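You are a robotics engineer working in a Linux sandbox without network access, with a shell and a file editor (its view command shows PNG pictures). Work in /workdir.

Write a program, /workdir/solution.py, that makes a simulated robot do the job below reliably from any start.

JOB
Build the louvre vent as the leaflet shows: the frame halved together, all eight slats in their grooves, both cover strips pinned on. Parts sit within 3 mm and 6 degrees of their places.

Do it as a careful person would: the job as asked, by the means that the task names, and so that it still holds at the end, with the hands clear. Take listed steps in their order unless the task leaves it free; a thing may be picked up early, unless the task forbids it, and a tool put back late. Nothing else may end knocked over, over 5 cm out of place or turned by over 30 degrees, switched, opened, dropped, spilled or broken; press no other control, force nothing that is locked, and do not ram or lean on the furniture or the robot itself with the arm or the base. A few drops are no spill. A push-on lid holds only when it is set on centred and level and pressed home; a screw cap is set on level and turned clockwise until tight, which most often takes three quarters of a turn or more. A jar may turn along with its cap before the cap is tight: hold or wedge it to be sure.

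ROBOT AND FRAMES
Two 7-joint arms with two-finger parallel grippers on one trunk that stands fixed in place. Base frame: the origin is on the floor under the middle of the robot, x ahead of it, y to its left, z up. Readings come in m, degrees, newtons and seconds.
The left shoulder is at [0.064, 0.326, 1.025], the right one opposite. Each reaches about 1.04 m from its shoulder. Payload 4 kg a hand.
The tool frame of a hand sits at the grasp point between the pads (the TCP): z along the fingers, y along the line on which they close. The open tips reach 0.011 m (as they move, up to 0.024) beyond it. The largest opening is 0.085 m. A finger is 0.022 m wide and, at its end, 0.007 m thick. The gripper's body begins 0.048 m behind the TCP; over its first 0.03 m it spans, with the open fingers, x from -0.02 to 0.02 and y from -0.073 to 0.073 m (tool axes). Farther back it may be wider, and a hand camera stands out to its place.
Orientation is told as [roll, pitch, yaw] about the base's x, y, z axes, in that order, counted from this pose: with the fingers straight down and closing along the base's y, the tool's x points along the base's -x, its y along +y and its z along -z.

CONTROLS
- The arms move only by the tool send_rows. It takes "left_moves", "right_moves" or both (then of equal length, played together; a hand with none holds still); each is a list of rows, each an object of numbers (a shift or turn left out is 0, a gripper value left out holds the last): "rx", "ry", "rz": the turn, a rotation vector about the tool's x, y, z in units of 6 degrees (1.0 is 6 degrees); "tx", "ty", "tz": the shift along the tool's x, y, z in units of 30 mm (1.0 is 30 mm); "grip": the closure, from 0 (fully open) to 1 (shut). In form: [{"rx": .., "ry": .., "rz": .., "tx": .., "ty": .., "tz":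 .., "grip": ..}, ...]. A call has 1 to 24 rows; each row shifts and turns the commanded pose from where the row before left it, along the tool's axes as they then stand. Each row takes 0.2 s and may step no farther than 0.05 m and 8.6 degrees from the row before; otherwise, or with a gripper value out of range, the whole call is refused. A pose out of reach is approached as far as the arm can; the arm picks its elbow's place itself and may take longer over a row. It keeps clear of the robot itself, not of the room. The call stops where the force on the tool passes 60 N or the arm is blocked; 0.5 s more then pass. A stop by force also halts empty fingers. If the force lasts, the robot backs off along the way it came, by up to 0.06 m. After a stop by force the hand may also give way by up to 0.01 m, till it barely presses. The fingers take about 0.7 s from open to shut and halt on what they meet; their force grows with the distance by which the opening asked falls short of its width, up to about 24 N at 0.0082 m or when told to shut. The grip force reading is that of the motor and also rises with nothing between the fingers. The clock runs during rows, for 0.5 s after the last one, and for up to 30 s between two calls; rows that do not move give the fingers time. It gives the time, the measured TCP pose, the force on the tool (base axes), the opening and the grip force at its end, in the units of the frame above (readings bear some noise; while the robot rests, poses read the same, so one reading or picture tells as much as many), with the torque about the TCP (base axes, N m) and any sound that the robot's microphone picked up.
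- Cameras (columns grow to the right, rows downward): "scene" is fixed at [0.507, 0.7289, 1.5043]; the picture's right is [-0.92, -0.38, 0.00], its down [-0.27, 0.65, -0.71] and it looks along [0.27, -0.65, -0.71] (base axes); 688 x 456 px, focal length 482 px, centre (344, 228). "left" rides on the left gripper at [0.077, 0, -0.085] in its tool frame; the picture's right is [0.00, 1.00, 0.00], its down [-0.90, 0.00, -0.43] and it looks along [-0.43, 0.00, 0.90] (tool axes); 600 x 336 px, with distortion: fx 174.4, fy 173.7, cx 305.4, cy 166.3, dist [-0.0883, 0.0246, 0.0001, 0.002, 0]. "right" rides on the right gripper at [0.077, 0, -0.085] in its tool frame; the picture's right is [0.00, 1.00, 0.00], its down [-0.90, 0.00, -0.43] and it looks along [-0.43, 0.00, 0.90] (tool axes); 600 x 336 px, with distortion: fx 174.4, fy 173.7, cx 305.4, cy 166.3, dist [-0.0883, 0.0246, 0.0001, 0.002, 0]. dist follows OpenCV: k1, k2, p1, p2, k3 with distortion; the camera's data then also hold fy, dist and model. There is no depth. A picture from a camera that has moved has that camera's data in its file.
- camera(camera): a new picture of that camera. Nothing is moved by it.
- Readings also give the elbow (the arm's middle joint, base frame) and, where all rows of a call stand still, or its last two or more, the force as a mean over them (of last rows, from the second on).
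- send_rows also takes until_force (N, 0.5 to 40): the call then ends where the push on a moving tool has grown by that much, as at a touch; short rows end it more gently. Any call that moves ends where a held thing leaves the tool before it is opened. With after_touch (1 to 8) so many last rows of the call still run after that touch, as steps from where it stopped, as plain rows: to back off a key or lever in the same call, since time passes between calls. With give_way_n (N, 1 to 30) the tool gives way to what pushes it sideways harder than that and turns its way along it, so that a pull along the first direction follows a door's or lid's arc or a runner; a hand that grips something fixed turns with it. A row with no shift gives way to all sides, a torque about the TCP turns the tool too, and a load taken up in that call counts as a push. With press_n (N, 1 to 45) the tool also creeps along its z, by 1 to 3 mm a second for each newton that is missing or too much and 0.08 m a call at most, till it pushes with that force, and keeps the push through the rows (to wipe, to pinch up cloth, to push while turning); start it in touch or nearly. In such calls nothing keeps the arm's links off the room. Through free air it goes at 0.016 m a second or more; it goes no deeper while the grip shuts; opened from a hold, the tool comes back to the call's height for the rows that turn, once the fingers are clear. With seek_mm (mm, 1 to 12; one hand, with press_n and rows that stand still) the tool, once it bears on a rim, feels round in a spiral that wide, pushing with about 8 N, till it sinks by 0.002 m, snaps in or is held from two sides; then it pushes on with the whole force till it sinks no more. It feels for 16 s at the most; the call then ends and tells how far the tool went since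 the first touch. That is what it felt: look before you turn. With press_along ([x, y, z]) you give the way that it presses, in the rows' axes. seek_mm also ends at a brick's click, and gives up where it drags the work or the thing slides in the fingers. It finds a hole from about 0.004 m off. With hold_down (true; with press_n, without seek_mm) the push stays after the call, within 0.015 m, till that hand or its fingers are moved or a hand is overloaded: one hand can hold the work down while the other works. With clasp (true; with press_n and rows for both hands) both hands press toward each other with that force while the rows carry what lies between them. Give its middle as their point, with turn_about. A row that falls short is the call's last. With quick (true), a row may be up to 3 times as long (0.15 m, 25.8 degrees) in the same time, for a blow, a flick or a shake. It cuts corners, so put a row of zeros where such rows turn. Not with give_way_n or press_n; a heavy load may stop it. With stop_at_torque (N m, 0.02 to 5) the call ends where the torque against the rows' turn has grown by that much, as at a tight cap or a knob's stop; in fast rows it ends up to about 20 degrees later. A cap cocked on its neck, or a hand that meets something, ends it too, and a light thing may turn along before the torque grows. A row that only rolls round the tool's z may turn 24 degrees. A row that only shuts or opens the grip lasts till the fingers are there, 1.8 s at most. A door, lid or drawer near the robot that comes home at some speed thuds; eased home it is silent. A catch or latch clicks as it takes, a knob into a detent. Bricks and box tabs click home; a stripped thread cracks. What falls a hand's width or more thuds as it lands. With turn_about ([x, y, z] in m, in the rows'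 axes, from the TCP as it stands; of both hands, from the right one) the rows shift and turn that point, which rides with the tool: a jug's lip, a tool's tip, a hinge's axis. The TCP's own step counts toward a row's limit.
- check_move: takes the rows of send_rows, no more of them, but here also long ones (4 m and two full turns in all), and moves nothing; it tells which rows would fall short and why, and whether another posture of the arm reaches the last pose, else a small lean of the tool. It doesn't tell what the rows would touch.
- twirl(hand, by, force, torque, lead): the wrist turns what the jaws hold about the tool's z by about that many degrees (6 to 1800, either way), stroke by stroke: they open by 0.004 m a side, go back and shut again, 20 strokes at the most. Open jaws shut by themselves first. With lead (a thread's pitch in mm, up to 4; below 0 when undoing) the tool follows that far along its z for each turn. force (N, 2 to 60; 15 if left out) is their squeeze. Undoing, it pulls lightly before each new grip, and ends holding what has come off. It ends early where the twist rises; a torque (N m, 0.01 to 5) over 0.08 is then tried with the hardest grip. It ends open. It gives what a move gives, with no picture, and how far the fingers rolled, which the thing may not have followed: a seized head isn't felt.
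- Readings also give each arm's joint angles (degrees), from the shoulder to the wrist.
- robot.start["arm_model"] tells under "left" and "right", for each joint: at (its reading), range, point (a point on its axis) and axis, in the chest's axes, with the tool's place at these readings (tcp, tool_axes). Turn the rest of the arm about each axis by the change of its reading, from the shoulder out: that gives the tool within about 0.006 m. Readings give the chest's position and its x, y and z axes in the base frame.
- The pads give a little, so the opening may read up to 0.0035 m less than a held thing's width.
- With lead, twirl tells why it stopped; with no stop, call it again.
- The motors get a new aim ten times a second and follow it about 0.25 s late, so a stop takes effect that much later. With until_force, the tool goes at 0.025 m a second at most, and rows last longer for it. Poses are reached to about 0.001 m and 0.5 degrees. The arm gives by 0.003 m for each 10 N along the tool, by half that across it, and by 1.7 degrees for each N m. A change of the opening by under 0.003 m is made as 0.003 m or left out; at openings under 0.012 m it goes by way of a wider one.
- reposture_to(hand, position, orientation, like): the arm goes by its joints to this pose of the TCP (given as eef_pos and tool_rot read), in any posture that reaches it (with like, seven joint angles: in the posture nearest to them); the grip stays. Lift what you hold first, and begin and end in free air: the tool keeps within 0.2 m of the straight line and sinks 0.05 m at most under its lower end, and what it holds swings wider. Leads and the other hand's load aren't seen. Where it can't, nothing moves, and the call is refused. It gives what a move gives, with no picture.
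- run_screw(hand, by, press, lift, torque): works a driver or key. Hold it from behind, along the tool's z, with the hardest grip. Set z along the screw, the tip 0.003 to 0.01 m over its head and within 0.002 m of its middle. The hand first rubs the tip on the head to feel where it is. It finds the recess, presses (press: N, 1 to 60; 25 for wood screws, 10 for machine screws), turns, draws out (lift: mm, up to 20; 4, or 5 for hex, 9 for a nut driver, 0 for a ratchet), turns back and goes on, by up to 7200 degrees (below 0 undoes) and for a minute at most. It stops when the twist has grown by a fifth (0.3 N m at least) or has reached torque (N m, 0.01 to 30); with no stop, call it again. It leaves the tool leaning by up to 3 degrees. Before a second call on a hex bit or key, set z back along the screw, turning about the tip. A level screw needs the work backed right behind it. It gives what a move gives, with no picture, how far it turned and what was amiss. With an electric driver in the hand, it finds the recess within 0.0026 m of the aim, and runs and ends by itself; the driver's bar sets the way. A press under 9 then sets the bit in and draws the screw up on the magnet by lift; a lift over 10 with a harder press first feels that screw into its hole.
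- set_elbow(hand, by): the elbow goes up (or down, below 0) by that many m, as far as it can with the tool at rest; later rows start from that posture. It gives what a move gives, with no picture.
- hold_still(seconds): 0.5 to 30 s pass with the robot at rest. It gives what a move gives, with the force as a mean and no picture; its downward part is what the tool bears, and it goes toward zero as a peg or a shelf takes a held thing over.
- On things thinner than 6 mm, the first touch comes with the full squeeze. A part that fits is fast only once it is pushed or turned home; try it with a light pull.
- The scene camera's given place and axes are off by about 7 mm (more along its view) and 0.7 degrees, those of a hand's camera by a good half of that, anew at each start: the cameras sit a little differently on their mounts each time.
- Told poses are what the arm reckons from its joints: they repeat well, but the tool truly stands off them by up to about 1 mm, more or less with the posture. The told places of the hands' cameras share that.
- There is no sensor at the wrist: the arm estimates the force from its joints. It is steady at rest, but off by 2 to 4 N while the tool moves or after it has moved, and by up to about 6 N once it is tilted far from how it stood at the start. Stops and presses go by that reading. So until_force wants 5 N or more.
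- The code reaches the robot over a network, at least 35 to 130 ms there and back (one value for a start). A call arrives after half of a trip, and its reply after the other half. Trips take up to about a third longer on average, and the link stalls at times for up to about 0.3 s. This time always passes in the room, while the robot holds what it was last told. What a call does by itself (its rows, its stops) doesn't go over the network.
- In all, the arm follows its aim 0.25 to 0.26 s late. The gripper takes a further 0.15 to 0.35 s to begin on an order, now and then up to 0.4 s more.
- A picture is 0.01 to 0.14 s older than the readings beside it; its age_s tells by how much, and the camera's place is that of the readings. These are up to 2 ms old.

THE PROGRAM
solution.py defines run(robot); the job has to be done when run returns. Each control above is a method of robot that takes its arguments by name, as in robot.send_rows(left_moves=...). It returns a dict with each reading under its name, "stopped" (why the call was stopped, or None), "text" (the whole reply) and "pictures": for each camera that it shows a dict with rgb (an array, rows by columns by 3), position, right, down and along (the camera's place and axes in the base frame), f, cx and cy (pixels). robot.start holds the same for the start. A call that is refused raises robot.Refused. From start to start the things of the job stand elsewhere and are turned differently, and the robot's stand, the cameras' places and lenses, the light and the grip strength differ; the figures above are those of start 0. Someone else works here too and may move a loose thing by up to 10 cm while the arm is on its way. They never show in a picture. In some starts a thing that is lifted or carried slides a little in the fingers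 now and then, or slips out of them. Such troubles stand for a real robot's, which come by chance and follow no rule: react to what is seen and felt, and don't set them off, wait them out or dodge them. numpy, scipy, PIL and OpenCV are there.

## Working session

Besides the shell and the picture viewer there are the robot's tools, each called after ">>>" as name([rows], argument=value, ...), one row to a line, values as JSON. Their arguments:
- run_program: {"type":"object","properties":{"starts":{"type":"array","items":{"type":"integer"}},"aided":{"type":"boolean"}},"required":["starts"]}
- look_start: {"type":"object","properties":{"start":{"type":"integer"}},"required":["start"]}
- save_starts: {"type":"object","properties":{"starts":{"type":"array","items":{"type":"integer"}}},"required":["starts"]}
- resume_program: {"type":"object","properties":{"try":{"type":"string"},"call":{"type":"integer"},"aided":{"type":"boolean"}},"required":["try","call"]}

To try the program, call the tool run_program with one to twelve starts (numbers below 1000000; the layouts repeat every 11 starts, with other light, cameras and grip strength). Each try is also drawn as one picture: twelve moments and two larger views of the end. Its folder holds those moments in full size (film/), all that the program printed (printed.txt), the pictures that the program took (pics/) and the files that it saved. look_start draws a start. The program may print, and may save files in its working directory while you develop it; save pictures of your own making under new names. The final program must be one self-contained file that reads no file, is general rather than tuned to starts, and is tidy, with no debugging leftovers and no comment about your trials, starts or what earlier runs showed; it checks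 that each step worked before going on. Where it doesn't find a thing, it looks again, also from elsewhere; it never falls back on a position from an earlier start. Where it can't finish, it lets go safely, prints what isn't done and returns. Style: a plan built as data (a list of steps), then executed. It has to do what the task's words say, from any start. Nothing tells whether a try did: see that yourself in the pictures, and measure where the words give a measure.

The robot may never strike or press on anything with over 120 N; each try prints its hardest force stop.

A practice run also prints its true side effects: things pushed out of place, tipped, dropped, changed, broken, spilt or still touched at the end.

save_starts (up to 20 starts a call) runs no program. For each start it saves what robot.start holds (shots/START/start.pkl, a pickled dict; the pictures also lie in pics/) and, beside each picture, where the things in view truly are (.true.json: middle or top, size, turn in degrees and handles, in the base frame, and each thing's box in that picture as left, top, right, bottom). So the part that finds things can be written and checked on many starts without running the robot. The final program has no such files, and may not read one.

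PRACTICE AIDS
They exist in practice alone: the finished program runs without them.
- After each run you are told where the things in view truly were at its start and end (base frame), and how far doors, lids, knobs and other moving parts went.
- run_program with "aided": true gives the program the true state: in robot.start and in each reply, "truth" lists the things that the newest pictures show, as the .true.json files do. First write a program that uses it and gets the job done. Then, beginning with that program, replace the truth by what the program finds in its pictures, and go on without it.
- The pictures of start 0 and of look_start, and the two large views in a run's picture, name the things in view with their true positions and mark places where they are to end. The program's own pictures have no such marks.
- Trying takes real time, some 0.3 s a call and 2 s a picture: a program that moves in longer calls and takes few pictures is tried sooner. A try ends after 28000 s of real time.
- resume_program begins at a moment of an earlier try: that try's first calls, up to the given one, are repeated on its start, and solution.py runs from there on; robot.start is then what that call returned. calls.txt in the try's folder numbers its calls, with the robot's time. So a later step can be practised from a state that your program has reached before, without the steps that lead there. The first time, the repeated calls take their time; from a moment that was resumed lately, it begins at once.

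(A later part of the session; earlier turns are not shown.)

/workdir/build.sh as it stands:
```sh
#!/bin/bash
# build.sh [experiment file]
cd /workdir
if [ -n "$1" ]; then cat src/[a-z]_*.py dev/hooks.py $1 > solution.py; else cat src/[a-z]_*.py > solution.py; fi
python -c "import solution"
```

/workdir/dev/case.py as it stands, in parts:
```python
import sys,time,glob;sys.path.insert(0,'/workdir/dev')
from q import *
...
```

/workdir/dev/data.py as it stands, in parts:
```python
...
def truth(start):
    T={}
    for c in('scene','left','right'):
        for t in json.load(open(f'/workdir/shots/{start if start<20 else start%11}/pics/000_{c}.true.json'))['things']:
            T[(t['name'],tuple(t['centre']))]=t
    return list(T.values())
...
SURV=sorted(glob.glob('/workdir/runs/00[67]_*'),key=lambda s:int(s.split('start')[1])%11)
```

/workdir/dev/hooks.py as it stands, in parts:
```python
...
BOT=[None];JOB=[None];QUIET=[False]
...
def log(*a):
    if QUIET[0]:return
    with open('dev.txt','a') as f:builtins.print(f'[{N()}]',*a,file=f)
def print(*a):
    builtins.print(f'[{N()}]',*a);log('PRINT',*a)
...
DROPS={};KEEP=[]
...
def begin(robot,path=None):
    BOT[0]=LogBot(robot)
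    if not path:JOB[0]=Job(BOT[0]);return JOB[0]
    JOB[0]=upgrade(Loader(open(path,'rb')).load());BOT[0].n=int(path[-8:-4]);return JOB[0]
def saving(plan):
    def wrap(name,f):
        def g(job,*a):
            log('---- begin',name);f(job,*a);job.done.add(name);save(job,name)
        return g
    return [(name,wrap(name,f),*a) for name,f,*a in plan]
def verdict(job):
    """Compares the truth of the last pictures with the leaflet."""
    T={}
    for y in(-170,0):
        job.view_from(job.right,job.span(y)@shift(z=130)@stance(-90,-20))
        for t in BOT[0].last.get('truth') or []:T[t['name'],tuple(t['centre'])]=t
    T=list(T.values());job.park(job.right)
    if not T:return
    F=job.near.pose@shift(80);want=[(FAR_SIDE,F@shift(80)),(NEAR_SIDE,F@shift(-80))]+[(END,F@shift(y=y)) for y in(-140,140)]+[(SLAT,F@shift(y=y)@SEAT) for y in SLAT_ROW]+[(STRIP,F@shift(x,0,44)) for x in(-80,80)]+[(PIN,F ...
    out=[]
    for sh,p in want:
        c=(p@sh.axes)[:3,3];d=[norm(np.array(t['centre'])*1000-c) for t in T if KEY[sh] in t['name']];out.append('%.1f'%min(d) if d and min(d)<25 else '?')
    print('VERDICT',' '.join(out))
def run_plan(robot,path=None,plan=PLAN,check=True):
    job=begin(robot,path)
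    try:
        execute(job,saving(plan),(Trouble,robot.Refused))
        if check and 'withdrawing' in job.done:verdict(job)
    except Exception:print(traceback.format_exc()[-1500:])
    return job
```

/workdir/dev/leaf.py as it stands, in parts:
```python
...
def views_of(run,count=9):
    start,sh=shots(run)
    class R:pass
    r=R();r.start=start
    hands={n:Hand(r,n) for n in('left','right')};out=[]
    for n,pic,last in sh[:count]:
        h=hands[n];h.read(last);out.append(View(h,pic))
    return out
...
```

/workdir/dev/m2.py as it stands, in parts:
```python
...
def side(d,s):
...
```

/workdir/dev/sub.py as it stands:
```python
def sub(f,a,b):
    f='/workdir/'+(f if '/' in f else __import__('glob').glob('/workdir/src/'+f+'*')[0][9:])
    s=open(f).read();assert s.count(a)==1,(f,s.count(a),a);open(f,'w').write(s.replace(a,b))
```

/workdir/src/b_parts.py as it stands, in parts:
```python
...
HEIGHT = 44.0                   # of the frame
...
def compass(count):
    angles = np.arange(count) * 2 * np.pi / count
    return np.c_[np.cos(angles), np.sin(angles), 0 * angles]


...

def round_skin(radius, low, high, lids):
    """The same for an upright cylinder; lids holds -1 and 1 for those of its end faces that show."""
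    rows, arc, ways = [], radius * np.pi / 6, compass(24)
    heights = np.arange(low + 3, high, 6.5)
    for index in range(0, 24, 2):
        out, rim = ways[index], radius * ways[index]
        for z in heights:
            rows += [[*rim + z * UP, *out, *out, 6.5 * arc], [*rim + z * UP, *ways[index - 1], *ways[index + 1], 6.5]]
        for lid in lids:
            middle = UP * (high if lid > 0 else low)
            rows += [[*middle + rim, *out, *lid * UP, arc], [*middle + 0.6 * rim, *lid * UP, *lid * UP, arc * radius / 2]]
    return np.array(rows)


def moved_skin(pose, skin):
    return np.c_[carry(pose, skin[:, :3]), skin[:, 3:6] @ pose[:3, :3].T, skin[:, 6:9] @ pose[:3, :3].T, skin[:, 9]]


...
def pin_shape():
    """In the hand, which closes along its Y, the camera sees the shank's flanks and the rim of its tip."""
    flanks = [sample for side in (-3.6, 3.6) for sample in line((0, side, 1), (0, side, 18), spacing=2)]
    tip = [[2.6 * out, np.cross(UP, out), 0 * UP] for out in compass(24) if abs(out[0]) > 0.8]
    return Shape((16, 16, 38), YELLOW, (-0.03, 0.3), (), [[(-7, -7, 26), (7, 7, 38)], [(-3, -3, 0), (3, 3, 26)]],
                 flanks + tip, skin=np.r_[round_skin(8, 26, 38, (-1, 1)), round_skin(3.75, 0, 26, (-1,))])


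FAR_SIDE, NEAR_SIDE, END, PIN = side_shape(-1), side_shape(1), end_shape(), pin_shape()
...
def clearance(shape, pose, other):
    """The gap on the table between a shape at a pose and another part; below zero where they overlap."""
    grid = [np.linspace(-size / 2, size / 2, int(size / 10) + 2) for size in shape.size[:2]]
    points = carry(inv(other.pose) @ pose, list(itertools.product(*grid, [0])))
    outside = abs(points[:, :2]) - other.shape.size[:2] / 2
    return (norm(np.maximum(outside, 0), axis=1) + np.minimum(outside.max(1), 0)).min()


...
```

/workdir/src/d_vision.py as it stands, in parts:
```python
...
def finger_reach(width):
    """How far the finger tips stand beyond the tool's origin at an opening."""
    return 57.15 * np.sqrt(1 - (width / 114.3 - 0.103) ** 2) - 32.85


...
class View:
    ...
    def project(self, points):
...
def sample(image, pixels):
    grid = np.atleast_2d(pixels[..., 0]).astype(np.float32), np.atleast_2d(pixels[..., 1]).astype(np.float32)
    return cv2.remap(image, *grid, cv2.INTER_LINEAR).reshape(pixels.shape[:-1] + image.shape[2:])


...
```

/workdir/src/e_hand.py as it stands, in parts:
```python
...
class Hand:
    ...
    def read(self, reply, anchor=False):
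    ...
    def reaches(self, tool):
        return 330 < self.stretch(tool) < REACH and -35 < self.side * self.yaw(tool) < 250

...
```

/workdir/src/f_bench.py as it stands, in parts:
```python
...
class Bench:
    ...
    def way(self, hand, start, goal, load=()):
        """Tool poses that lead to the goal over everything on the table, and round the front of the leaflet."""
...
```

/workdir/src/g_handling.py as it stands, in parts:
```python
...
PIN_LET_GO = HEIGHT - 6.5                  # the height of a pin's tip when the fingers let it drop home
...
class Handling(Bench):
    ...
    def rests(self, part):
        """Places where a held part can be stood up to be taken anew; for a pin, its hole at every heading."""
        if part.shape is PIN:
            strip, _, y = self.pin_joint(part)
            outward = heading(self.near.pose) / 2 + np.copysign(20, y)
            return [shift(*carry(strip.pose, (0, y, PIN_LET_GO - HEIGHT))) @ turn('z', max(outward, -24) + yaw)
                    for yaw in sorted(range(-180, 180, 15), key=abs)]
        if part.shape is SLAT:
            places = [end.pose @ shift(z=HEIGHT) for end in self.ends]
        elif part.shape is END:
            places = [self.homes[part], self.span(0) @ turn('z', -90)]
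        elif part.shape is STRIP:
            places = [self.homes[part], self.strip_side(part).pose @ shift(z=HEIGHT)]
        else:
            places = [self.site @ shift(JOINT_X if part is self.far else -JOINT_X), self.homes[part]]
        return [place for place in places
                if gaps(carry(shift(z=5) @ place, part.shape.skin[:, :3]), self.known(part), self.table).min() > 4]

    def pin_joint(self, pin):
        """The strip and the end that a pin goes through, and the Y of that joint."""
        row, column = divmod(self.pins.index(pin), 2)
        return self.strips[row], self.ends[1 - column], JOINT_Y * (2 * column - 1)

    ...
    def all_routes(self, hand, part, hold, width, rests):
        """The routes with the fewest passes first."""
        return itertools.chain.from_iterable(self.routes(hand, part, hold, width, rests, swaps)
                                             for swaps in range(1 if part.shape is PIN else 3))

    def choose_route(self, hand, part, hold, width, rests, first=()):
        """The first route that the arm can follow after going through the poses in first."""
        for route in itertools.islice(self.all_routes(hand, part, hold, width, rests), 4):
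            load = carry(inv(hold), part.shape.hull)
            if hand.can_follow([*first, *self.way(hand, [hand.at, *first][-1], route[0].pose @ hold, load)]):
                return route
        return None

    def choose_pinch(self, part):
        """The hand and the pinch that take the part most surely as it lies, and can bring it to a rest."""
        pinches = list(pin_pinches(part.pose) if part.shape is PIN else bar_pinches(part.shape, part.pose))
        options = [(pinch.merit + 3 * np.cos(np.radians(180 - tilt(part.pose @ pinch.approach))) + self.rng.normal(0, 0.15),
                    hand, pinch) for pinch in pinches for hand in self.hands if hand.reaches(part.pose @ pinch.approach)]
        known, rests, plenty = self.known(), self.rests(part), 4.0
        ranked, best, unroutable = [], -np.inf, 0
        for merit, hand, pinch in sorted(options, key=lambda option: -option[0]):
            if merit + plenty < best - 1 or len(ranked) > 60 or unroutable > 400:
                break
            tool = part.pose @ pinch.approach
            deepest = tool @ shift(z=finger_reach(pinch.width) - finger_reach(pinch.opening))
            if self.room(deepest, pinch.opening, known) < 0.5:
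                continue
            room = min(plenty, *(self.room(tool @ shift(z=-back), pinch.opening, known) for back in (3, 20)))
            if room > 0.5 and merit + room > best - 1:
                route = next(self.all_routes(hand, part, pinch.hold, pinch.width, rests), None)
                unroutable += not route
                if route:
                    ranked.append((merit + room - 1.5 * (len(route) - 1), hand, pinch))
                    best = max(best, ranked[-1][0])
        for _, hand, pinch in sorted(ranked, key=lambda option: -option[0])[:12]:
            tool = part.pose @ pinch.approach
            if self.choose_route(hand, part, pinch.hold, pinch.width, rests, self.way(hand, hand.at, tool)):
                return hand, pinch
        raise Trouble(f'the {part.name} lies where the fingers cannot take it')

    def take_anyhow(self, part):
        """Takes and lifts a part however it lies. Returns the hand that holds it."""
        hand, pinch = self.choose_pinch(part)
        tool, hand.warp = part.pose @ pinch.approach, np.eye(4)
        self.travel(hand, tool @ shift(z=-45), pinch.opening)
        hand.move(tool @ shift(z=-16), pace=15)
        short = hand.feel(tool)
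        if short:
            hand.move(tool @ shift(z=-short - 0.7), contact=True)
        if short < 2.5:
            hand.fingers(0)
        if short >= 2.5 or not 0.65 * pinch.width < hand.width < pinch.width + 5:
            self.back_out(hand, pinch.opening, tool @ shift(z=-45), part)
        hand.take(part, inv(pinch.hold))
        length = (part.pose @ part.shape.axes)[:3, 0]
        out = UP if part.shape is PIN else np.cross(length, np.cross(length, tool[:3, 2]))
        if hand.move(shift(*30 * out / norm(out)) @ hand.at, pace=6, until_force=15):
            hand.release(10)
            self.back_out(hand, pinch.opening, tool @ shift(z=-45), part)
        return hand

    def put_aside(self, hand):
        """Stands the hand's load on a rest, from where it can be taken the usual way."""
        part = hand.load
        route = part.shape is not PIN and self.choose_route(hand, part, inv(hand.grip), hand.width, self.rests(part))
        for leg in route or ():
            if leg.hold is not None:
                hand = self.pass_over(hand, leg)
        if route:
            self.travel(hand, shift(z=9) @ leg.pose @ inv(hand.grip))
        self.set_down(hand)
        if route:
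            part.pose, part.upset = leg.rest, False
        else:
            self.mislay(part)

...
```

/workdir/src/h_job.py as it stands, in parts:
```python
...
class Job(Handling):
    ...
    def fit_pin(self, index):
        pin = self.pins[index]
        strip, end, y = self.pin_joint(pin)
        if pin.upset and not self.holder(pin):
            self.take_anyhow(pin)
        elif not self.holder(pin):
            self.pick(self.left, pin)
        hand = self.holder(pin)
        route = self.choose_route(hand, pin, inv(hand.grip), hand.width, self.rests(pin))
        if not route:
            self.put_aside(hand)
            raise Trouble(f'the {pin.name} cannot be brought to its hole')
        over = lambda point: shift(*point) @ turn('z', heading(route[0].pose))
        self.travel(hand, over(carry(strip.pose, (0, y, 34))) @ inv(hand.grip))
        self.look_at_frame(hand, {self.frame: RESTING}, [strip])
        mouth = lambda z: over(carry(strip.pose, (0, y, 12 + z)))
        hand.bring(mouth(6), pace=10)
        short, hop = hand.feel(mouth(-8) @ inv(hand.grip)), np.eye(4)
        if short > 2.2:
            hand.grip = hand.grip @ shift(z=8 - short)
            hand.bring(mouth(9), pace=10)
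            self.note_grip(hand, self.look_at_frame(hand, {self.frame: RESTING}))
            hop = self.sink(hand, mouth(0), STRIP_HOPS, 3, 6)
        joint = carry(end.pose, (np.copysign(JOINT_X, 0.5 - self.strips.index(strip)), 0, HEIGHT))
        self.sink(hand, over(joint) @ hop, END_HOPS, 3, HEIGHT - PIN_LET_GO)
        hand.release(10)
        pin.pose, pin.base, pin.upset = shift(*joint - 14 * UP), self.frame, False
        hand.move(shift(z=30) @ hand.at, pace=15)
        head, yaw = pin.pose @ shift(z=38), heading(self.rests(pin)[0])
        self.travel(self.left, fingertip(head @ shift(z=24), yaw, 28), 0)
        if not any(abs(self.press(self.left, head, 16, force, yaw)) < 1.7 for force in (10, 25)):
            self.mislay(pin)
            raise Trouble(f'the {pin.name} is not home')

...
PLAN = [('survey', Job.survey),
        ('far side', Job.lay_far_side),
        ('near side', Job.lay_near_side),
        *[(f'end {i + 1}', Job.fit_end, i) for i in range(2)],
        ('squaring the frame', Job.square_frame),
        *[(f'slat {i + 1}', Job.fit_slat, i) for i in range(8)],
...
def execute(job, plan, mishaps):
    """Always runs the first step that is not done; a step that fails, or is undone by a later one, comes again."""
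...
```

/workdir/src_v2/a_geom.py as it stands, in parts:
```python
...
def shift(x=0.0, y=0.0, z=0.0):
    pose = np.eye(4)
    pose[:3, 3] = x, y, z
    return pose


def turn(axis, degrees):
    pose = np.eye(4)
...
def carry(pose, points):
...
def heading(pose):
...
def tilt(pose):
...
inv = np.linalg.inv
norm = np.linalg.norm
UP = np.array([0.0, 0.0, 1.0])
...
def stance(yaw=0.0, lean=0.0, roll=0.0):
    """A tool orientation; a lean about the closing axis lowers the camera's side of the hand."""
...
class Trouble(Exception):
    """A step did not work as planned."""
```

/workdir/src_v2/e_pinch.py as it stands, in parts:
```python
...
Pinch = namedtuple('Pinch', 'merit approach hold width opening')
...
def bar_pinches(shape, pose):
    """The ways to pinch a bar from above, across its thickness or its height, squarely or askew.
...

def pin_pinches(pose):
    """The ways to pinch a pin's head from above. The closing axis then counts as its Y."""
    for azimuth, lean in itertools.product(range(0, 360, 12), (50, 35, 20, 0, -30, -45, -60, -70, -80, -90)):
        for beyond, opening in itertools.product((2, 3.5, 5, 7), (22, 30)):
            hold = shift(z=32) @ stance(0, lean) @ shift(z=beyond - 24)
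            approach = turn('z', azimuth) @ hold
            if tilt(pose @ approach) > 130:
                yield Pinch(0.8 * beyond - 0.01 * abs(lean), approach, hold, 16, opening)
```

View /workdir/v/b.png

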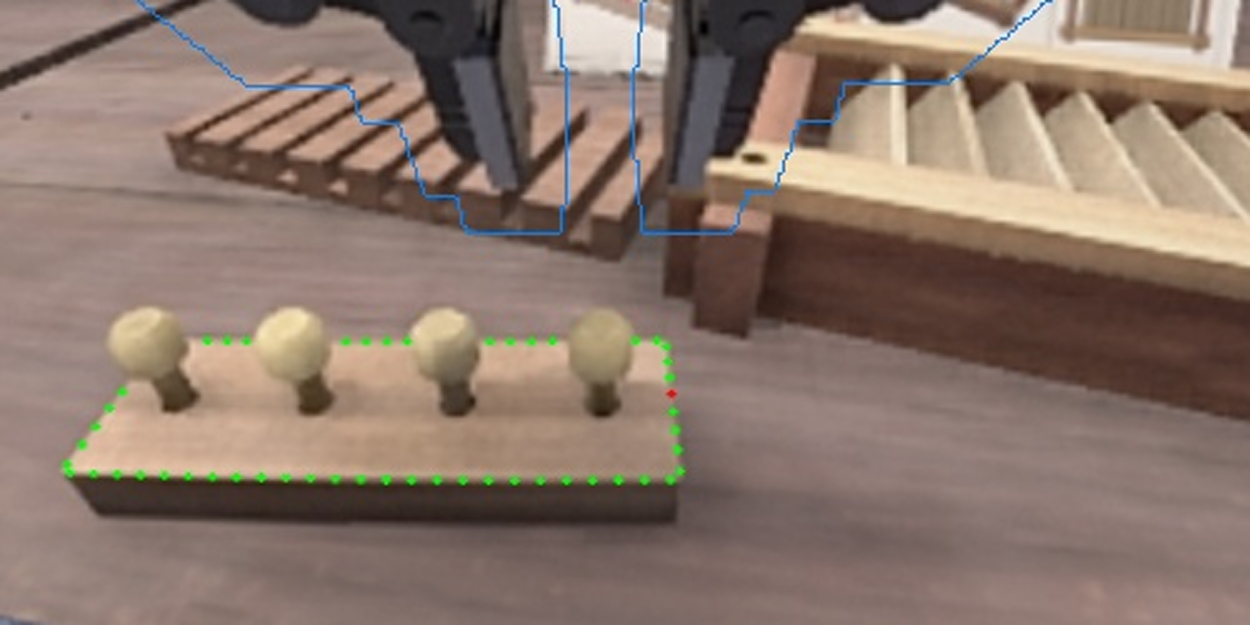

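```bash
cd /workdir; cat > /tmp/e.py <<'E'
import sys,re;sys.path.insert(0,'/workdir/dev')
from sub import sub
s=open('src/b_parts.py').read()
old=s[s.index('def round_skin'):s.index('def moved_skin')]
sub('b_',old,'''def round_skin(profile):
    """The same for a turned part with a profile of radii and heights. Its faces count for more, as they are small."""
    rows, ways = [], compass(24)
    for start, end in zip(np.array(profile), np.array(profile[1:])):
        count = int(norm(end - start) / 6.5) + 1
        (rise, flare), length = (end - start)[::-1] / norm(end - start), norm(end - start) / count
        normals = rise * ways - flare * UP
        for (radius, z), index in itertools.product(np.linspace(start, end, 2 * count + 1)[1::2], range(0, 24, 2)):
            point = radius * ways[index] + z * UP
            rows.append([*point, *normals[index], *normals[index], 2 * length * radius])
            rows += [[*point, *normals[index - 1], *normals[index + 1], length]] * bool(rise)
    return np.array(rows)


''')
sub('b_','skin=np.r_[round_skin(8, 26, 38, (-1, 1)), round_skin(3.75, 0, 26, (-1,))])','skin=round_skin([(2.6, 0), (3.75, 3), (3.75, 26), (8, 26), (8, 34.5), (5, 38), (0, 38)]))')
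s=open('src/e_pinch.py').read()
old=s[s.index('def pin_pinches'):]
sub('e_p',old,'''def pin_pinches(pose):
    """The ways to pinch a pin from above, by its head or its shank. The closing axis then counts as its Y."""
    for z, width, leans in ((31, 16, (50, 35, 20, 0, -30, -45, -60, -70, -80, -90)),
                            (11, 7.5, (90, 115, 140, 180, -140, -115, -90))):
        for azimuth, lean, beyond, margin in itertools.product(range(0, 360, 12), leans, (2, 3.5, 5, 7), (6, 14)):
            hold = shift(z=z) @ stance(0, lean) @ shift(z=beyond - 24)
            approach = turn('z', azimuth) @ hold
            if tilt(pose @ approach) > 130:
                yield Pinch(0.8 * beyond - 0.01 * abs(lean), approach, hold, width, round(width + margin))
''')
sub('g_','''        """Places where a held part can be stood up to be taken anew; for a pin, its hole at every heading."""
        if part.shape is PIN:
            strip, _, y = self.pin_joint(part)
            outward = heading(self.near.pose) / 2 + np.copysign(20, y)
            return [shift(*carry(strip.pose, (0, y, PIN_LET_GO - HEIGHT))) @ turn('z', max(outward, -24) + yaw)
                    for yaw in sorted(range(-180, 180, 15), key=abs)]
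''','''        """Places where a held part can be stood up to be taken anew. A pin is laid on the open table on either side."""
        if part.shape is PIN:
            spots = [[shift(660, side * y, self.table + 9) for y in range(260, 521, 20)] for side in (-1, 1)]
            freest = [max(row, key=lambda spot: min(90, *(clearance(PIN, spot, other) for other in self.known(part))))
                      for row in spots]
            return [spot @ turn('z', yaw) @ turn('y', angle) @ shift(z=-31)
                    for angle in (90, 120, 55) for spot in freest for yaw in range(0, 360, 30)]
''')
sub('g_','''    def pin_joint(self, pin):''','''    def pin_holes(self, pin):
        """The pin in its hole at every heading, the handiest first."""
        strip, _, y = self.pin_joint(pin)
        outward = heading(self.near.pose) / 2 + np.copysign(20, y)
        return [shift(*carry(strip.pose, (0, y, PIN_LET_GO - HEIGHT))) @ turn('z', max(outward, -24) + yaw)
                for yaw in sorted(range(-180, 180, 15), key=abs)]

    def pin_joint(self, pin):''')
s=open('src/g_handling.py').read()
old=s[s.index('    def choose_pinch'):s.index('    def take_anyhow')]
sub('g_',old,'''    def choose_pinch(self, part):
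        """The hand and the pinch that take the part most surely as it lies; a pin by its head if it can go straight home."""
        pinches = list(pin_pinches(part.pose) if part.shape is PIN else bar_pinches(part.shape, part.pose))
        choice = part.shape is PIN and self.best_pinch(part, [p for p in pinches if p.width > 12], self.pin_holes(part))
        choice = choice or self.best_pinch(part, pinches, self.rests(part))
        if not choice:
            raise Trouble(f'the {part.name} lies where the fingers cannot take it')
        return choice

    def best_pinch(self, part, pinches, rests):
        """The hand and the best of the pinches for which there is room, and a route to one of the rests."""
        options = [(pinch.merit + 3 * np.cos(np.radians(180 - tilt(part.pose @ pinch.approach))) + self.rng.normal(0, 0.15),
                    hand, pinch) for pinch in pinches for hand in self.hands if hand.reaches(part.pose @ pinch.approach)]
        known, plenty = self.known(), 4.0
        ranked, best, unroutable = [], -np.inf, 0
        for merit, hand, pinch in sorted(options, key=lambda option: -option[0]):
            if merit + plenty < best - 1 or len(ranked) > 60 or unroutable > 400:
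                break
            tool = part.pose @ pinch.approach
            deepest = tool @ shift(z=finger_reach(pinch.width) - finger_reach(pinch.opening))
            if self.room(deepest, pinch.opening, known) < 0.5:
                continue
            room = min(plenty, *(self.room(tool @ shift(z=-back), pinch.opening, known) for back in (3, 20)))
            if room > 0.5 and merit + room > best - 1:
                route = next(self.all_routes(hand, part, pinch.hold, pinch.width, rests), None)
                unroutable += not route
                if route:
                    ranked.append((merit + room - 1.5 * (len(route) - 1), hand, pinch))
                    best = max(best, ranked[-1][0])
        for _, hand, pinch in sorted(ranked, key=lambda option: -option[0])[:12]:
            tool = part.pose @ pinch.approach
            if self.choose_route(hand, part, pinch.hold, pinch.width, rests, self.way(hand, hand.at, tool)):
                return hand, pinch
        return None

''')
sub('g_',"route = part.shape is not PIN and self.choose_route(","route = self.choose_route(")
sub('g_',"""        if route:
            part.pose, part.upset = leg.rest, False""","""        if route and part.shape is not PIN:
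            part.pose, part.upset = leg.rest, False""")
sub('h_',"route = self.choose_route(hand, pin, inv(hand.grip), hand.width, self.rests(pin))","route = hand.width > 12 and self.choose_route(hand, pin, inv(hand.grip), hand.width, self.pin_holes(pin))")
sub('h_',"heading(self.rests(pin)[0])","heading(self.pin_holes(pin)[0])")
sub('h_',"cannot be brought to its hole","has to be taken another way")
E
python /tmp/e.py; ./build.sh dev/full.py;  python dev/case.py runs/030_start5/case0{294_80000,323_30000,374_80000,363_30000}.pkl; cat > /tmp/t.py <<'E'
import sys;sys.path.insert(0,'/workdir/dev')
from leaf import *
from data import truth
S.QUIET[0]=True
for run in SURV:
    V=views_of(run);i=int(run.split('start')[1])
    a,b=[np.array(t['centre'])*1000 for t in sorted([t for t in truth(i) if 'pin' in t['name']],key=lambda t:-t['centre'][1])]
    v=V[5];logs=np.log(cv2.GaussianBlur(v.image,(0,0),1)+4);tint=logs[...,:2]-logs[...,1:]
    P=lambda p:v.project(carry(inv(v.camera),p))
    ref=np.median(sample(tint,P([(x,y,740) for x in range(540,680,10) for y in range(100,520,10)])),0)
    sl=[np.array(t['centre'])*1000+(0,0,21) for t in truth(i) if 'slat' in t['name']]
    print(i,'pins',(sample(tint,P([a+(b-a)*k+(0,0,15) for k in range(4)]))-ref).round(2).tolist().__repr__().replace('0000000','')[:0],(sample(tint,P([a+(b-a)*k+(0,0,15) for k in range(4)]))-ref).T,'slats',(sample(tint,P(sl))-ref)[:,1])
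E
python /tmp/t.py | tr -d '\n' | sed 's/\[0\] /\n/g'
```

```text
[0] 30_start5/case0294_80000.pkl share 0.44 [677.94   9.36 785.37] tilt 129 7s TRUE [-224.1  110.1 -124.2] BIG at [0.575, 0.268, 0.769] yaw -82.0 tilt 0
[0] 30_start5/case0323_30000.pkl share 0.44 [678.4    9.   784.14] tilt 127 6s TRUE [-138.2 -207.7 -125.5] BIG at [0.575, 0.268, 0.769] yaw -82.0 tilt 0
[0] 30_start5/case0374_80000.pkl share 0.43 [677.96   9.25 784.95] tilt 132 6s TRUE [  83.3 -236.6 -122.1] BIG at [0.575, 0.268, 0.769] yaw -82.0 tilt 0
[0] 30_start5/case0363_30000.pkl share 0.38 [678.11   8.94 784.55] tilt 129 5s TRUE [  69.8  240.  -124.5] BIG at [0.575, 0.268, 0.769] yaw -82.0 tilt 0

0 pins  [[-0.06 -0.06 -0.07 -0.06] [ 0.27  0.28  0.24  0.26]] slats [0.12 0.11 0.13 0.12 0.09 0.11 0.11 0.1 ]
1 pins  [[-0.03 -0.06 -0.07 -0.06] [ 0.3   0.27  0.24  0.26]] slats [0.24 0.18 0.2  0.21 0.14 0.11 0.13 0.13]
13 pins  [[-0.06 -0.07 -0.07 -0.06] [ 0.26  0.26  0.23  0.26]] slats [0.13 0.1  0.14 0.12 0.1  0.08 0.12 0.08]
3 pins  [[-0.06 -0.07 -0.06 -0.05] [ 0.27  0.26  0.26  0.26]] slats [0.14 0.12 0.13 0.13 0.13 0.12 0.16 0.12]
4 pins  [[0.   0.02 0.04 0.03] [0.24 0.23 0.19 0.14]] slats [0.11 0.1  0.14 0.15 0.16 0.16 0.14 0.16]
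5 pins  [[-0.07 -0.09 -0.08 -0.06] [ 0.24  0.25  0.24  0.25]] slats [0.11 0.1  0.12 0.1  0.1  0.1  0.13 0.06]
6 pins  [[-0.06 -0.16 -0.14 -0.07] [ 0.26  0.25  0.21  0.24]] slats [0.12 0.1  0.13 0.09 0.09 0.07 0.14 0.08]
18 pins  [[-0.04 -0.08 -0.08 -0.05] [ 0.25  0.26  0.22  0.23]] slats [0.12 0.09 0.13 0.1  0.11 0.04 0.12 0.03]
19 pins  [[-0.05 -0.06 -0.05 -0.05] [ 0.26  0.27  0.24  0.27]] slats [0.03 0.15 0.15 0.13 0.14 0.1  0.14 0.15]
9 pins  [[-0.06 -0.06 -0.05 -0.01] [ 0.27  0.27  0.26  0.31]] slats [0.15 0.12 0.14 0.12 0.12 0.11 0.12 0.13]
10 pins  [[-0.05 -0.06 -0.07 -0.06] [ 0.27  0.26  0.22  0.26]] slats [0.16 0.12 0.16 0.11 0.12 0.08 0.13 0.14]
```

```bash
cd /workdir; sed -i 's/(-0.03, 0.3)/(-0.04, 0.27)/' src/b_parts.py; cat > dev/res.py <<'E'
def run(robot):
    KEEP.append(1)
    DROPS.update({'pin 1':[0.55],'pin 2':[0.5],'pin 3':[0.45],'pin 4':[0.5]})
    job=begin(robot,'/workdir/runs/029_start5/state0273.pkl');job.leaflet.pose=shift(978,70,740)
    go(job)
E
cat > /tmp/e.py <<'E'
import sys,re;sys.path.insert(0,'/workdir/dev')
from sub import sub
sub('dev/hooks.py','''    job=begin(robot,path)
    try:
        execute(job,saving(plan),(Trouble,robot.Refused))''','''    return go(begin(robot,path),plan,check)
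def go(job,plan=PLAN,check=True):
    try:
        execute(job,saving(plan),(Trouble,BOT[0].Refused))''')
sub('dev/hooks.py',"KEY[sh] in t['name']];out.append(","KEY[sh] in t['name']];out.append(")
E
python /tmp/e.py; ./build.sh dev/res.py
```

```text
(no output)
```

>>> resume_program(try="029_start5", call=273, aided=true)

```text
start 5: the program ran to its end; ended at 509 s after 34 calls; force stops 0; side effects: none; picture: runs/031_start5/film.png
truly, at the start (base frame, m): far vent side middle [0.791, -0.026, 0.762], turned -110.0 degrees; near vent side middle [0.603, -0.015, 0.762], turned -105.0 degrees; vent end middle [0.692, -0.224, 0.762], turned -91.0 degrees; cover strip middle [0.723, -0.334, 0.746], turned 0.0 degrees; vent end middle [0.663, -0.278, 0.762], turned -97.0 degrees; cover strip middle [0.784, -0.43, 0.746], turned -10.0 degrees; louvre slat middle [0.767, 0.404, 0.769], turned -102.0 degrees; louvre slat middle [0.761, 0.376, 0.769], turned -102.0 degrees; louvre slat middle [0.755, 0.347, 0.769], turned -102.0 degrees; louvre slat middle [0.749, 0.319, 0.769], turned -102.0 degrees; louvre slat middle [0.743, 0.29, 0.769], turned -102.0 degrees; louvre slat middle [0.736, 0.262, 0.769], turned -102.0 degrees; louvre slat middle [0.73, 0.234, 0.769], turned -102.0 degrees; louvre slat middle [0.724, 0.205, 0.769], turned -102.0 degrees; headed pin middle [0.569, 0.306, 0.769], turned -82.0 degrees; headed pin middle [0.575, 0.268, 0.769], turned -82.0 degrees
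truly, at the end (base frame, m): far vent side middle [0.79, -0.014, 0.762], turned -102.0 degrees; near vent side middle [0.633, 0.019, 0.762], turned -102.0 degrees; vent end middle [0.74, 0.14, 0.762], turned -102.0 degrees; cover strip middle [0.791, -0.014, 0.79], turned 78.0 degrees; vent end middle [0.683, -0.135, 0.762], turned -102.0 degrees; cover strip middle [0.633, 0.018, 0.79], turned 78.0 degrees; louvre slat middle [0.69, -0.097, 0.764], turned -102.0 degrees; louvre slat middle [0.697, -0.069, 0.764], turned -102.0 degrees; louvre slat middle [0.703, -0.04, 0.764], turned -102.0 degrees; louvre slat middle [0.708, -0.012, 0.764], turned -102.0 degrees; louvre slat middle [0.715, 0.016, 0.764], turned -102.0 degrees; louvre slat middle [0.721, 0.045, 0.764], turned -102.0 degrees; louvre slat middle [0.726, 0.073, 0.764], turned -102.0 degrees; louvre slat middle [0.732, 0.102, 0.764], turned -102.0 degrees; headed pin middle [0.569, 0.306, 0.769], turned -82.0 degrees; headed pin middle [0.575, 0.268, 0.769], turned -82.0 degrees
[283] pin 1: the pin 1 slipped out of the fingers
[305] pin 1: the pin 1 lies where the fingers cannot take it
[305] pin 1: the pin 1 lies where the fingers cannot take it
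[305] pin 1: the pin 1 lies where the fingers cannot take it
[305] pin 1: the pin 1 lies where the fingers cannot take it
[305] pin 1: the pin 1 lies where the fingers cannot take it
[305] pin 1: the pin 1 lies where the fingers cannot take it
[305] pin 1: the pin 1 lies where the fingers cannot take it
[307] Not done: pin 1, pin 2, pin 3, pin 4, last check, withdrawing
```

```bash
cd /workdir; ls; wc -l src/*; cat build.sh; cat dev/res.py; cat dev/full.py
```

```text
build.sh
dev
dev.txt
fits.py
lg
mont.py
pics
runs
shots
solution.py
src
src_v1
src_v2
start0
v
   71 src/a_geom.py
  187 src/b_parts.py
  274 src/d_vision.py
  153 src/d_wsearch.py
  166 src/e_hand.py
   63 src/e_pinch.py
  299 src/f_bench.py
  231 src/g_handling.py
  315 src/h_job.py
 1759 total
#!/bin/bash
# build.sh [experiment file]
cd /workdir
if [ -n "$1" ]; then cat src/[a-z]_*.py dev/hooks.py $1 > solution.py; else cat src/[a-z]_*.py > solution.py; fi
python -c "import solution"
def run(robot):
    KEEP.append(1)
    DROPS.update({'pin 1':[0.55],'pin 2':[0.5],'pin 3':[0.45],'pin 4':[0.5]})
    job=begin(robot,'/workdir/runs/029_start5/state0273.pkl');job.leaflet.pose=shift(978,70,740)
    go(job)
def run(robot):run_plan(robot)
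```

```bash
cd /workdir; cat src/a_geom.py src/b_parts.py
```

```text
"""Builds the louvre vent: halved frame, eight slats, two cover strips, four pins.

Lengths are in mm and angles in degrees. Poses are 4x4 matrices. In the vent's own axes X runs from
the near side to the far side, Y along the sides to the left and Z up.
"""
import functools
import itertools
from collections import namedtuple

import cv2
import numpy as np
from scipy.spatial import KDTree
from scipy.spatial.transform import Rotation


# ---------------------------------------------------------------- poses

def shift(x=0.0, y=0.0, z=0.0):
    pose = np.eye(4)
    pose[:3, 3] = x, y, z
    return pose


def turn(axis, degrees):
    pose = np.eye(4)
    pose[:3, :3] = Rotation.from_euler(axis, degrees, degrees=True).as_matrix()
    return pose


def twist(vector):
    """The pose of a shift (mm) and a rotation vector (degrees)."""
    pose = shift(*vector[:3])
    pose[:3, :3] = Rotation.from_rotvec(vector[3:], degrees=True).as_matrix()
    return pose


def untwist(pose):
    return np.r_[pose[:3, 3], Rotation.from_matrix(pose[:3, :3]).as_rotvec(degrees=True)]


def blend(start, end, share):
    pose = start @ twist(share * untwist(inv(start) @ end) * [0, 0, 0, 1, 1, 1])
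    pose[:3, 3] += share * (end - start)[:3, 3]
    return pose


def carry(pose, points):
    return np.asarray(points, float) @ pose[:3, :3].T + pose[:3, 3]


def heading(pose):
    return np.degrees(np.arctan2(pose[1, 0], pose[0, 0]))


def tilt(pose):
    return np.degrees(np.arccos(np.clip(pose[2, 2], -1, 1)))


inv = np.linalg.inv
norm = np.linalg.norm
UP = np.array([0.0, 0.0, 1.0])
DOWN = np.diag([-1.0, 1.0, -1.0, 1.0])


def stance(yaw=0.0, lean=0.0, roll=0.0):
    """A tool orientation; a lean about the closing axis lowers the camera's side of the hand."""
    return turn('z', yaw) @ turn('x', roll) @ turn('y', -lean) @ DOWN


class Trouble(Exception):
    """A step did not work as planned."""


# ---------------------------------------------------------------- parts

HEIGHT = 44.0                   # of the frame
JOINT_X, JOINT_Y = 80.0, 140.0  # the four halving joints and pin holes
NOTCH = 20.6
SLANT = 35.0
SLAT_ROW = 29.0 * (np.arange(8) - 3.5)
PIN_ROW = 38.0 * (np.arange(4) - 1.5)
MOUTH = -13.87                  # Y from a seated slat's middle to the middle of its groove's mouth
RACK_FLOOR, BLOCK_FLOOR = 7.5, 10.0
RED, YELLOW = np.array([1.0, -0.6, 0.0]), np.array([0.0, 1.0, -0.3])  # channel mixes that show each wood


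def line(start, end, inward=(0, 0, 0), spacing=4.0):
    """Samples of an edge as rows of point, tangent and, where it rims a bright face, the way into that face."""
    start, way = np.array(start, float), np.subtract(end, start)
    count = max(2, round(norm(way) / spacing))
    margin = min(2.5 / norm(way), 0.38)
    return [[start + share * way, way / norm(way), inward] for share in np.linspace(margin, 1 - margin, count)]


def outline(corners, z):
    """The rim of a top face whose corners are given anticlockwise."""
    samples = []
    for (x0, y0), (x1, y1) in zip(corners, corners[1:] + corners[:1]):
        length = np.hypot(x1 - x0, y1 - y0)
        samples += line((x0, y0, z), (x1, y1, z), ((y0 - y1) / length, (x1 - x0) / length, 0), min(6, length / 8 + 1.5))
    return samples


def rectangle(x, y0, y1):
    return [(-x, y0), (x, y0), (x, y1), (-x, y1)]


def butts(x, y, height):
    """The upright and the top edges of a bar's two end faces."""
    return [sample for end in (-x, x) for sample in line((end, -y, height), (end, y, height), spacing=y / 4)
            + line((end, -y, 0), (end, -y, height)) + line((end, y, 0), (end, y, height))]


def compass(count):
    angles = np.arange(count) * 2 * np.pi / count
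    return np.c_[np.cos(angles), np.sin(angles), 0 * angles]


def hole(x, y, z, radius):
    return [[(x, y, z) + radius * out, np.cross(UP, out), out] for out in compass(12)]


def box_skin(boxes):
    """Samples of the boxes' outer faces and edges: rows of point, two normals (alike on a face) and area or length."""
    rows = []
    for low, high in boxes:
        counts = np.maximum(np.round((high - low) / 10), 1)
        inner = [low[k] + (np.arange(counts[k]) + 0.5) * (high - low)[k] / counts[k] for k in range(3)]
        for signs in itertools.product((-1, 0, 1), repeat=3):
            normals = np.diag(signs)[np.nonzero(signs)]
            if len(normals) in (1, 2):
                size = np.prod(((high - low) / counts)[np.equal(signs, 0)])
                points = itertools.product(*[(inner[k], [high[k]], [low[k]])[sign] for k, sign in enumerate(signs)])
                rows += [[*point, *normals[0], *normals[-1], size] for point in points]
    rows = np.array(rows)
    point, a, b = rows[:, :3], rows[:, 3:6], rows[:, 6:9]
    inside = lambda spot: ((boxes[:, 0] < spot[:, None]) & (spot[:, None] < boxes[:, 1])).all(2).any(1)
    return rows[~inside(point + 0.2 * a - 0.1 * b) & ~inside(point + 0.2 * b - 0.1 * a)]


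def round_skin(profile):
    """The same for a turned part with a profile of radii and heights. Its faces count for more, as they are small."""
    rows, ways = [], compass(24)
    for start, end in zip(np.array(profile), np.array(profile[1:])):
        count = int(norm(end - start) / 6.5) + 1
        (rise, flare), length = (end - start)[::-1] / norm(end - start), norm(end - start) / count
        normals = rise * ways - flare * UP
        for (radius, z), index in itertools.product(np.linspace(start, end, 2 * count + 1)[1::2], range(0, 24, 2)):
            point = radius * ways[index] + z * UP
            rows.append([*point, *normals[index], *normals[index], 2 * length * radius])
            rows += [[*point, *normals[index - 1], *normals[index + 1], length]] * bool(rise)
    return np.array(rows)


def moved_skin(pose, skin):
    return np.c_[carry(pose, skin[:, :3]), skin[:, 3:6] @ pose[:3, :3].T, skin[:, 6:9] @ pose[:3, :3].T, skin[:, 9]]


class Shape:
    """What a part looks like; its origin is in the middle of its underside.

    tint is log(red / green) and log(green / blue), less the table's. flips names the axes about which half a turn
    leaves it the same. axes lies in its middle, with X along its length.
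    """

    def __init__(self, size, colour, tint, edges=(), boxes=None, in_hand=(), flips='', skin=None, holes=()):
        self.size, self.colour, self.tint, self.holes = np.array(size, float), colour, tint, holes
        self.edges, self.held_edges = np.reshape(edges, (-1, 3, 3)), np.reshape([*edges, *in_hand], (-1, 3, 3))
        bounds = self.size / 2 * [(-1, -1, 0), (1, 1, 2)]
        self.boxes, self.corners = np.array(boxes or [bounds], float), list(itertools.product(*bounds.T))
        self.hull = list(itertools.product(*(np.linspace(a, b, int((b - a) / 45) + 2) for a, b in bounds.T)))
        self.skin = box_skin(self.boxes) if skin is None else skin
        middle = shift(z=self.size[2] / 2)
        self.axes = middle @ (np.eye(4), turn('z', 90), turn('y', 90))[self.size.argmax()]
        self.flips = [np.eye(4)] + [middle @ turn(axis, 180) @ inv(middle) for axis in flips]


RED_WOOD, PALE_WOOD = (0.2, 0.135), (0.03, 0.17)


def side_shape(inner):
    """A side whose grooves open towards inner * X."""
    a, b = JOINT_Y - NOTCH / 2, JOINT_Y + NOTCH / 2
    mouth = 4.3 / np.cos(np.radians(SLANT))
    grooves = [corner for y in SLAT_ROW + MOUTH
               for corner in ((10, y - mouth), (3, y - mouth), (3, y + mouth), (10, y + mouth))]
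    top = [(inner * x, y) for x, y in [(-10, -a), (10, -a)] + grooves + [(10, a), (-10, a)]][::inner]
    edges = outline(top, HEIGHT) + outline(rectangle(10, b, 164), HEIGHT) + outline(rectangle(10, -164, -b), HEIGHT)
    spans = (-164, -b, 44), (-b, -a, 22), (-a, a, 44), (a, b, 22), (b, 164, 44)
    return Shape((20, 328, HEIGHT), RED, RED_WOOD, edges, [[(-10, y0, 0), (10, y1, z)] for y0, y1, z in spans])


def end_shape():
    a, b = JOINT_X - NOTCH / 2, JOINT_X + NOTCH / 2
    edges = outline(rectangle(104, -10, 10), HEIGHT) + hole(JOINT_X, 0, HEIGHT, 4.2) + hole(-JOINT_X, 0, HEIGHT, 4.2)
    spans = (-104, -b, 0), (-b, -a, 22), (-a, a, 0), (a, b, 22), (b, 104, 0)
    boxes = [[(x0, -10, z), (x1, 10, HEIGHT)] for x0, x1, z in spans]
    return Shape((208, 20, HEIGHT), RED, RED_WOOD, edges, boxes, butts(104, 10, HEIGHT), 'z',
                 holes=[(-JOINT_X, 0), (JOINT_X, 0)])


def pin_shape():
    """In the hand, which closes along its Y, the camera sees the shank's flanks and the rim of its tip."""
    flanks = [sample for side in (-3.6, 3.6) for sample in line((0, side, 1), (0, side, 18), spacing=2)]
    tip = [[2.6 * out, np.cross(UP, out), 0 * UP] for out in compass(24) if abs(out[0]) > 0.8]
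    return Shape((16, 16, 38), YELLOW, (-0.04, 0.27), (), [[(-7, -7, 26), (7, 7, 38)], [(-3, -3, 0), (3, 3, 26)]],
                 flanks + tip, skin=round_skin([(2.6, 0), (3.75, 3), (3.75, 26), (8, 26), (8, 34.5), (5, 38), (0, 38)]))


FAR_SIDE, NEAR_SIDE, END, PIN = side_shape(-1), side_shape(1), end_shape(), pin_shape()
STRIP = Shape((26, 328, 12), YELLOW, PALE_WOOD, outline(rectangle(13, -164, 164), 12)
              + hole(0, JOINT_Y, 12, 4.3) + hole(0, -JOINT_Y, 12, 4.3), flips='xyz', holes=[(0, -JOINT_Y), (0, JOINT_Y)])
SLAT = Shape((152, 8, 42), YELLOW, (-0.03, 0.17), outline(rectangle(76, -4, 4), 42), flips='xyz')
BLOCK = Shape((48, 152, 20), YELLOW, PALE_WOOD, outline(rectangle(24, -76, 76), 20), holes=[(0, y) for y in PIN_ROW])
RACK = Shape((96, 236, 22), RED, (0.12, 0.12), boxes=[[(-48, -118, 0), (48, 118, RACK_FLOOR)]] + [
    [(-48, max(y - 10, -118), 0), (48, min(y + 10, 118), 22)] for y in 29.0 * np.arange(-4, 5)])
FRAME = Shape((208, 328, HEIGHT), RED, RED_WOOD)
LEAFLET = Shape((200, 430, 270), None, (0, 0), boxes=[[(15 * k - 100, -215, 45 * k), (100, 215, 45 * k + 45)] for k in range(6)],
                skin=())  # it leans back from its foot
SEAT = shift(z=24.2) @ turn('x', SLANT) @ shift(z=-21)  # of a slat, from a bar that spans the sides at its middle


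class Part:
    def __init__(self, name, shape, pose=None):
        self.name, self.shape, self.pose = name, shape, pose
        self.base = None     # the part that it moves with
        self.astray = False  # it has to be searched for
        self.upset = False   # it was found lying so that the usual grasp won't do


def move_with_riders(base, pose, parts):
    for part in parts:
        if part.base is base:
            part.pose = pose @ inv(base.pose) @ part.pose
    base.pose = pose


def clearance(shape, pose, other):
    """The gap on the table between a shape at a pose and another part; below zero where they overlap."""
    grid = [np.linspace(-size / 2, size / 2, int(size / 10) + 2) for size in shape.size[:2]]
    points = carry(inv(other.pose) @ pose, list(itertools.product(*grid, [0])))
    outside = abs(points[:, :2]) - other.shape.size[:2] / 2
    return (norm(np.maximum(outside, 0), axis=1) + np.minimum(outside.max(1), 0)).min()


def gaps(points, parts, table):
    """How far each point is from the table and the parts, up to 10 mm; below zero inside them."""
    least = np.minimum(points[:, 2] - table, 10)
    for part in parts:
        local = carry(inv(part.pose), points)
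        near = (abs(local - part.shape.axes[:3, 3]) < part.shape.size / 2 + 10).all(1)
        if near.any():
            spots, boxes = local[near, None], part.shape.boxes
            gap = np.maximum(boxes[:, 0] - spots, spots - boxes[:, 1]).max(2).min(1)
            for centre in part.shape.holes:
                gap = np.maximum(gap, 4.5 - norm(local[near, :2] - centre, axis=1))
            least[near] = np.minimum(least[near], gap)
    return least
```

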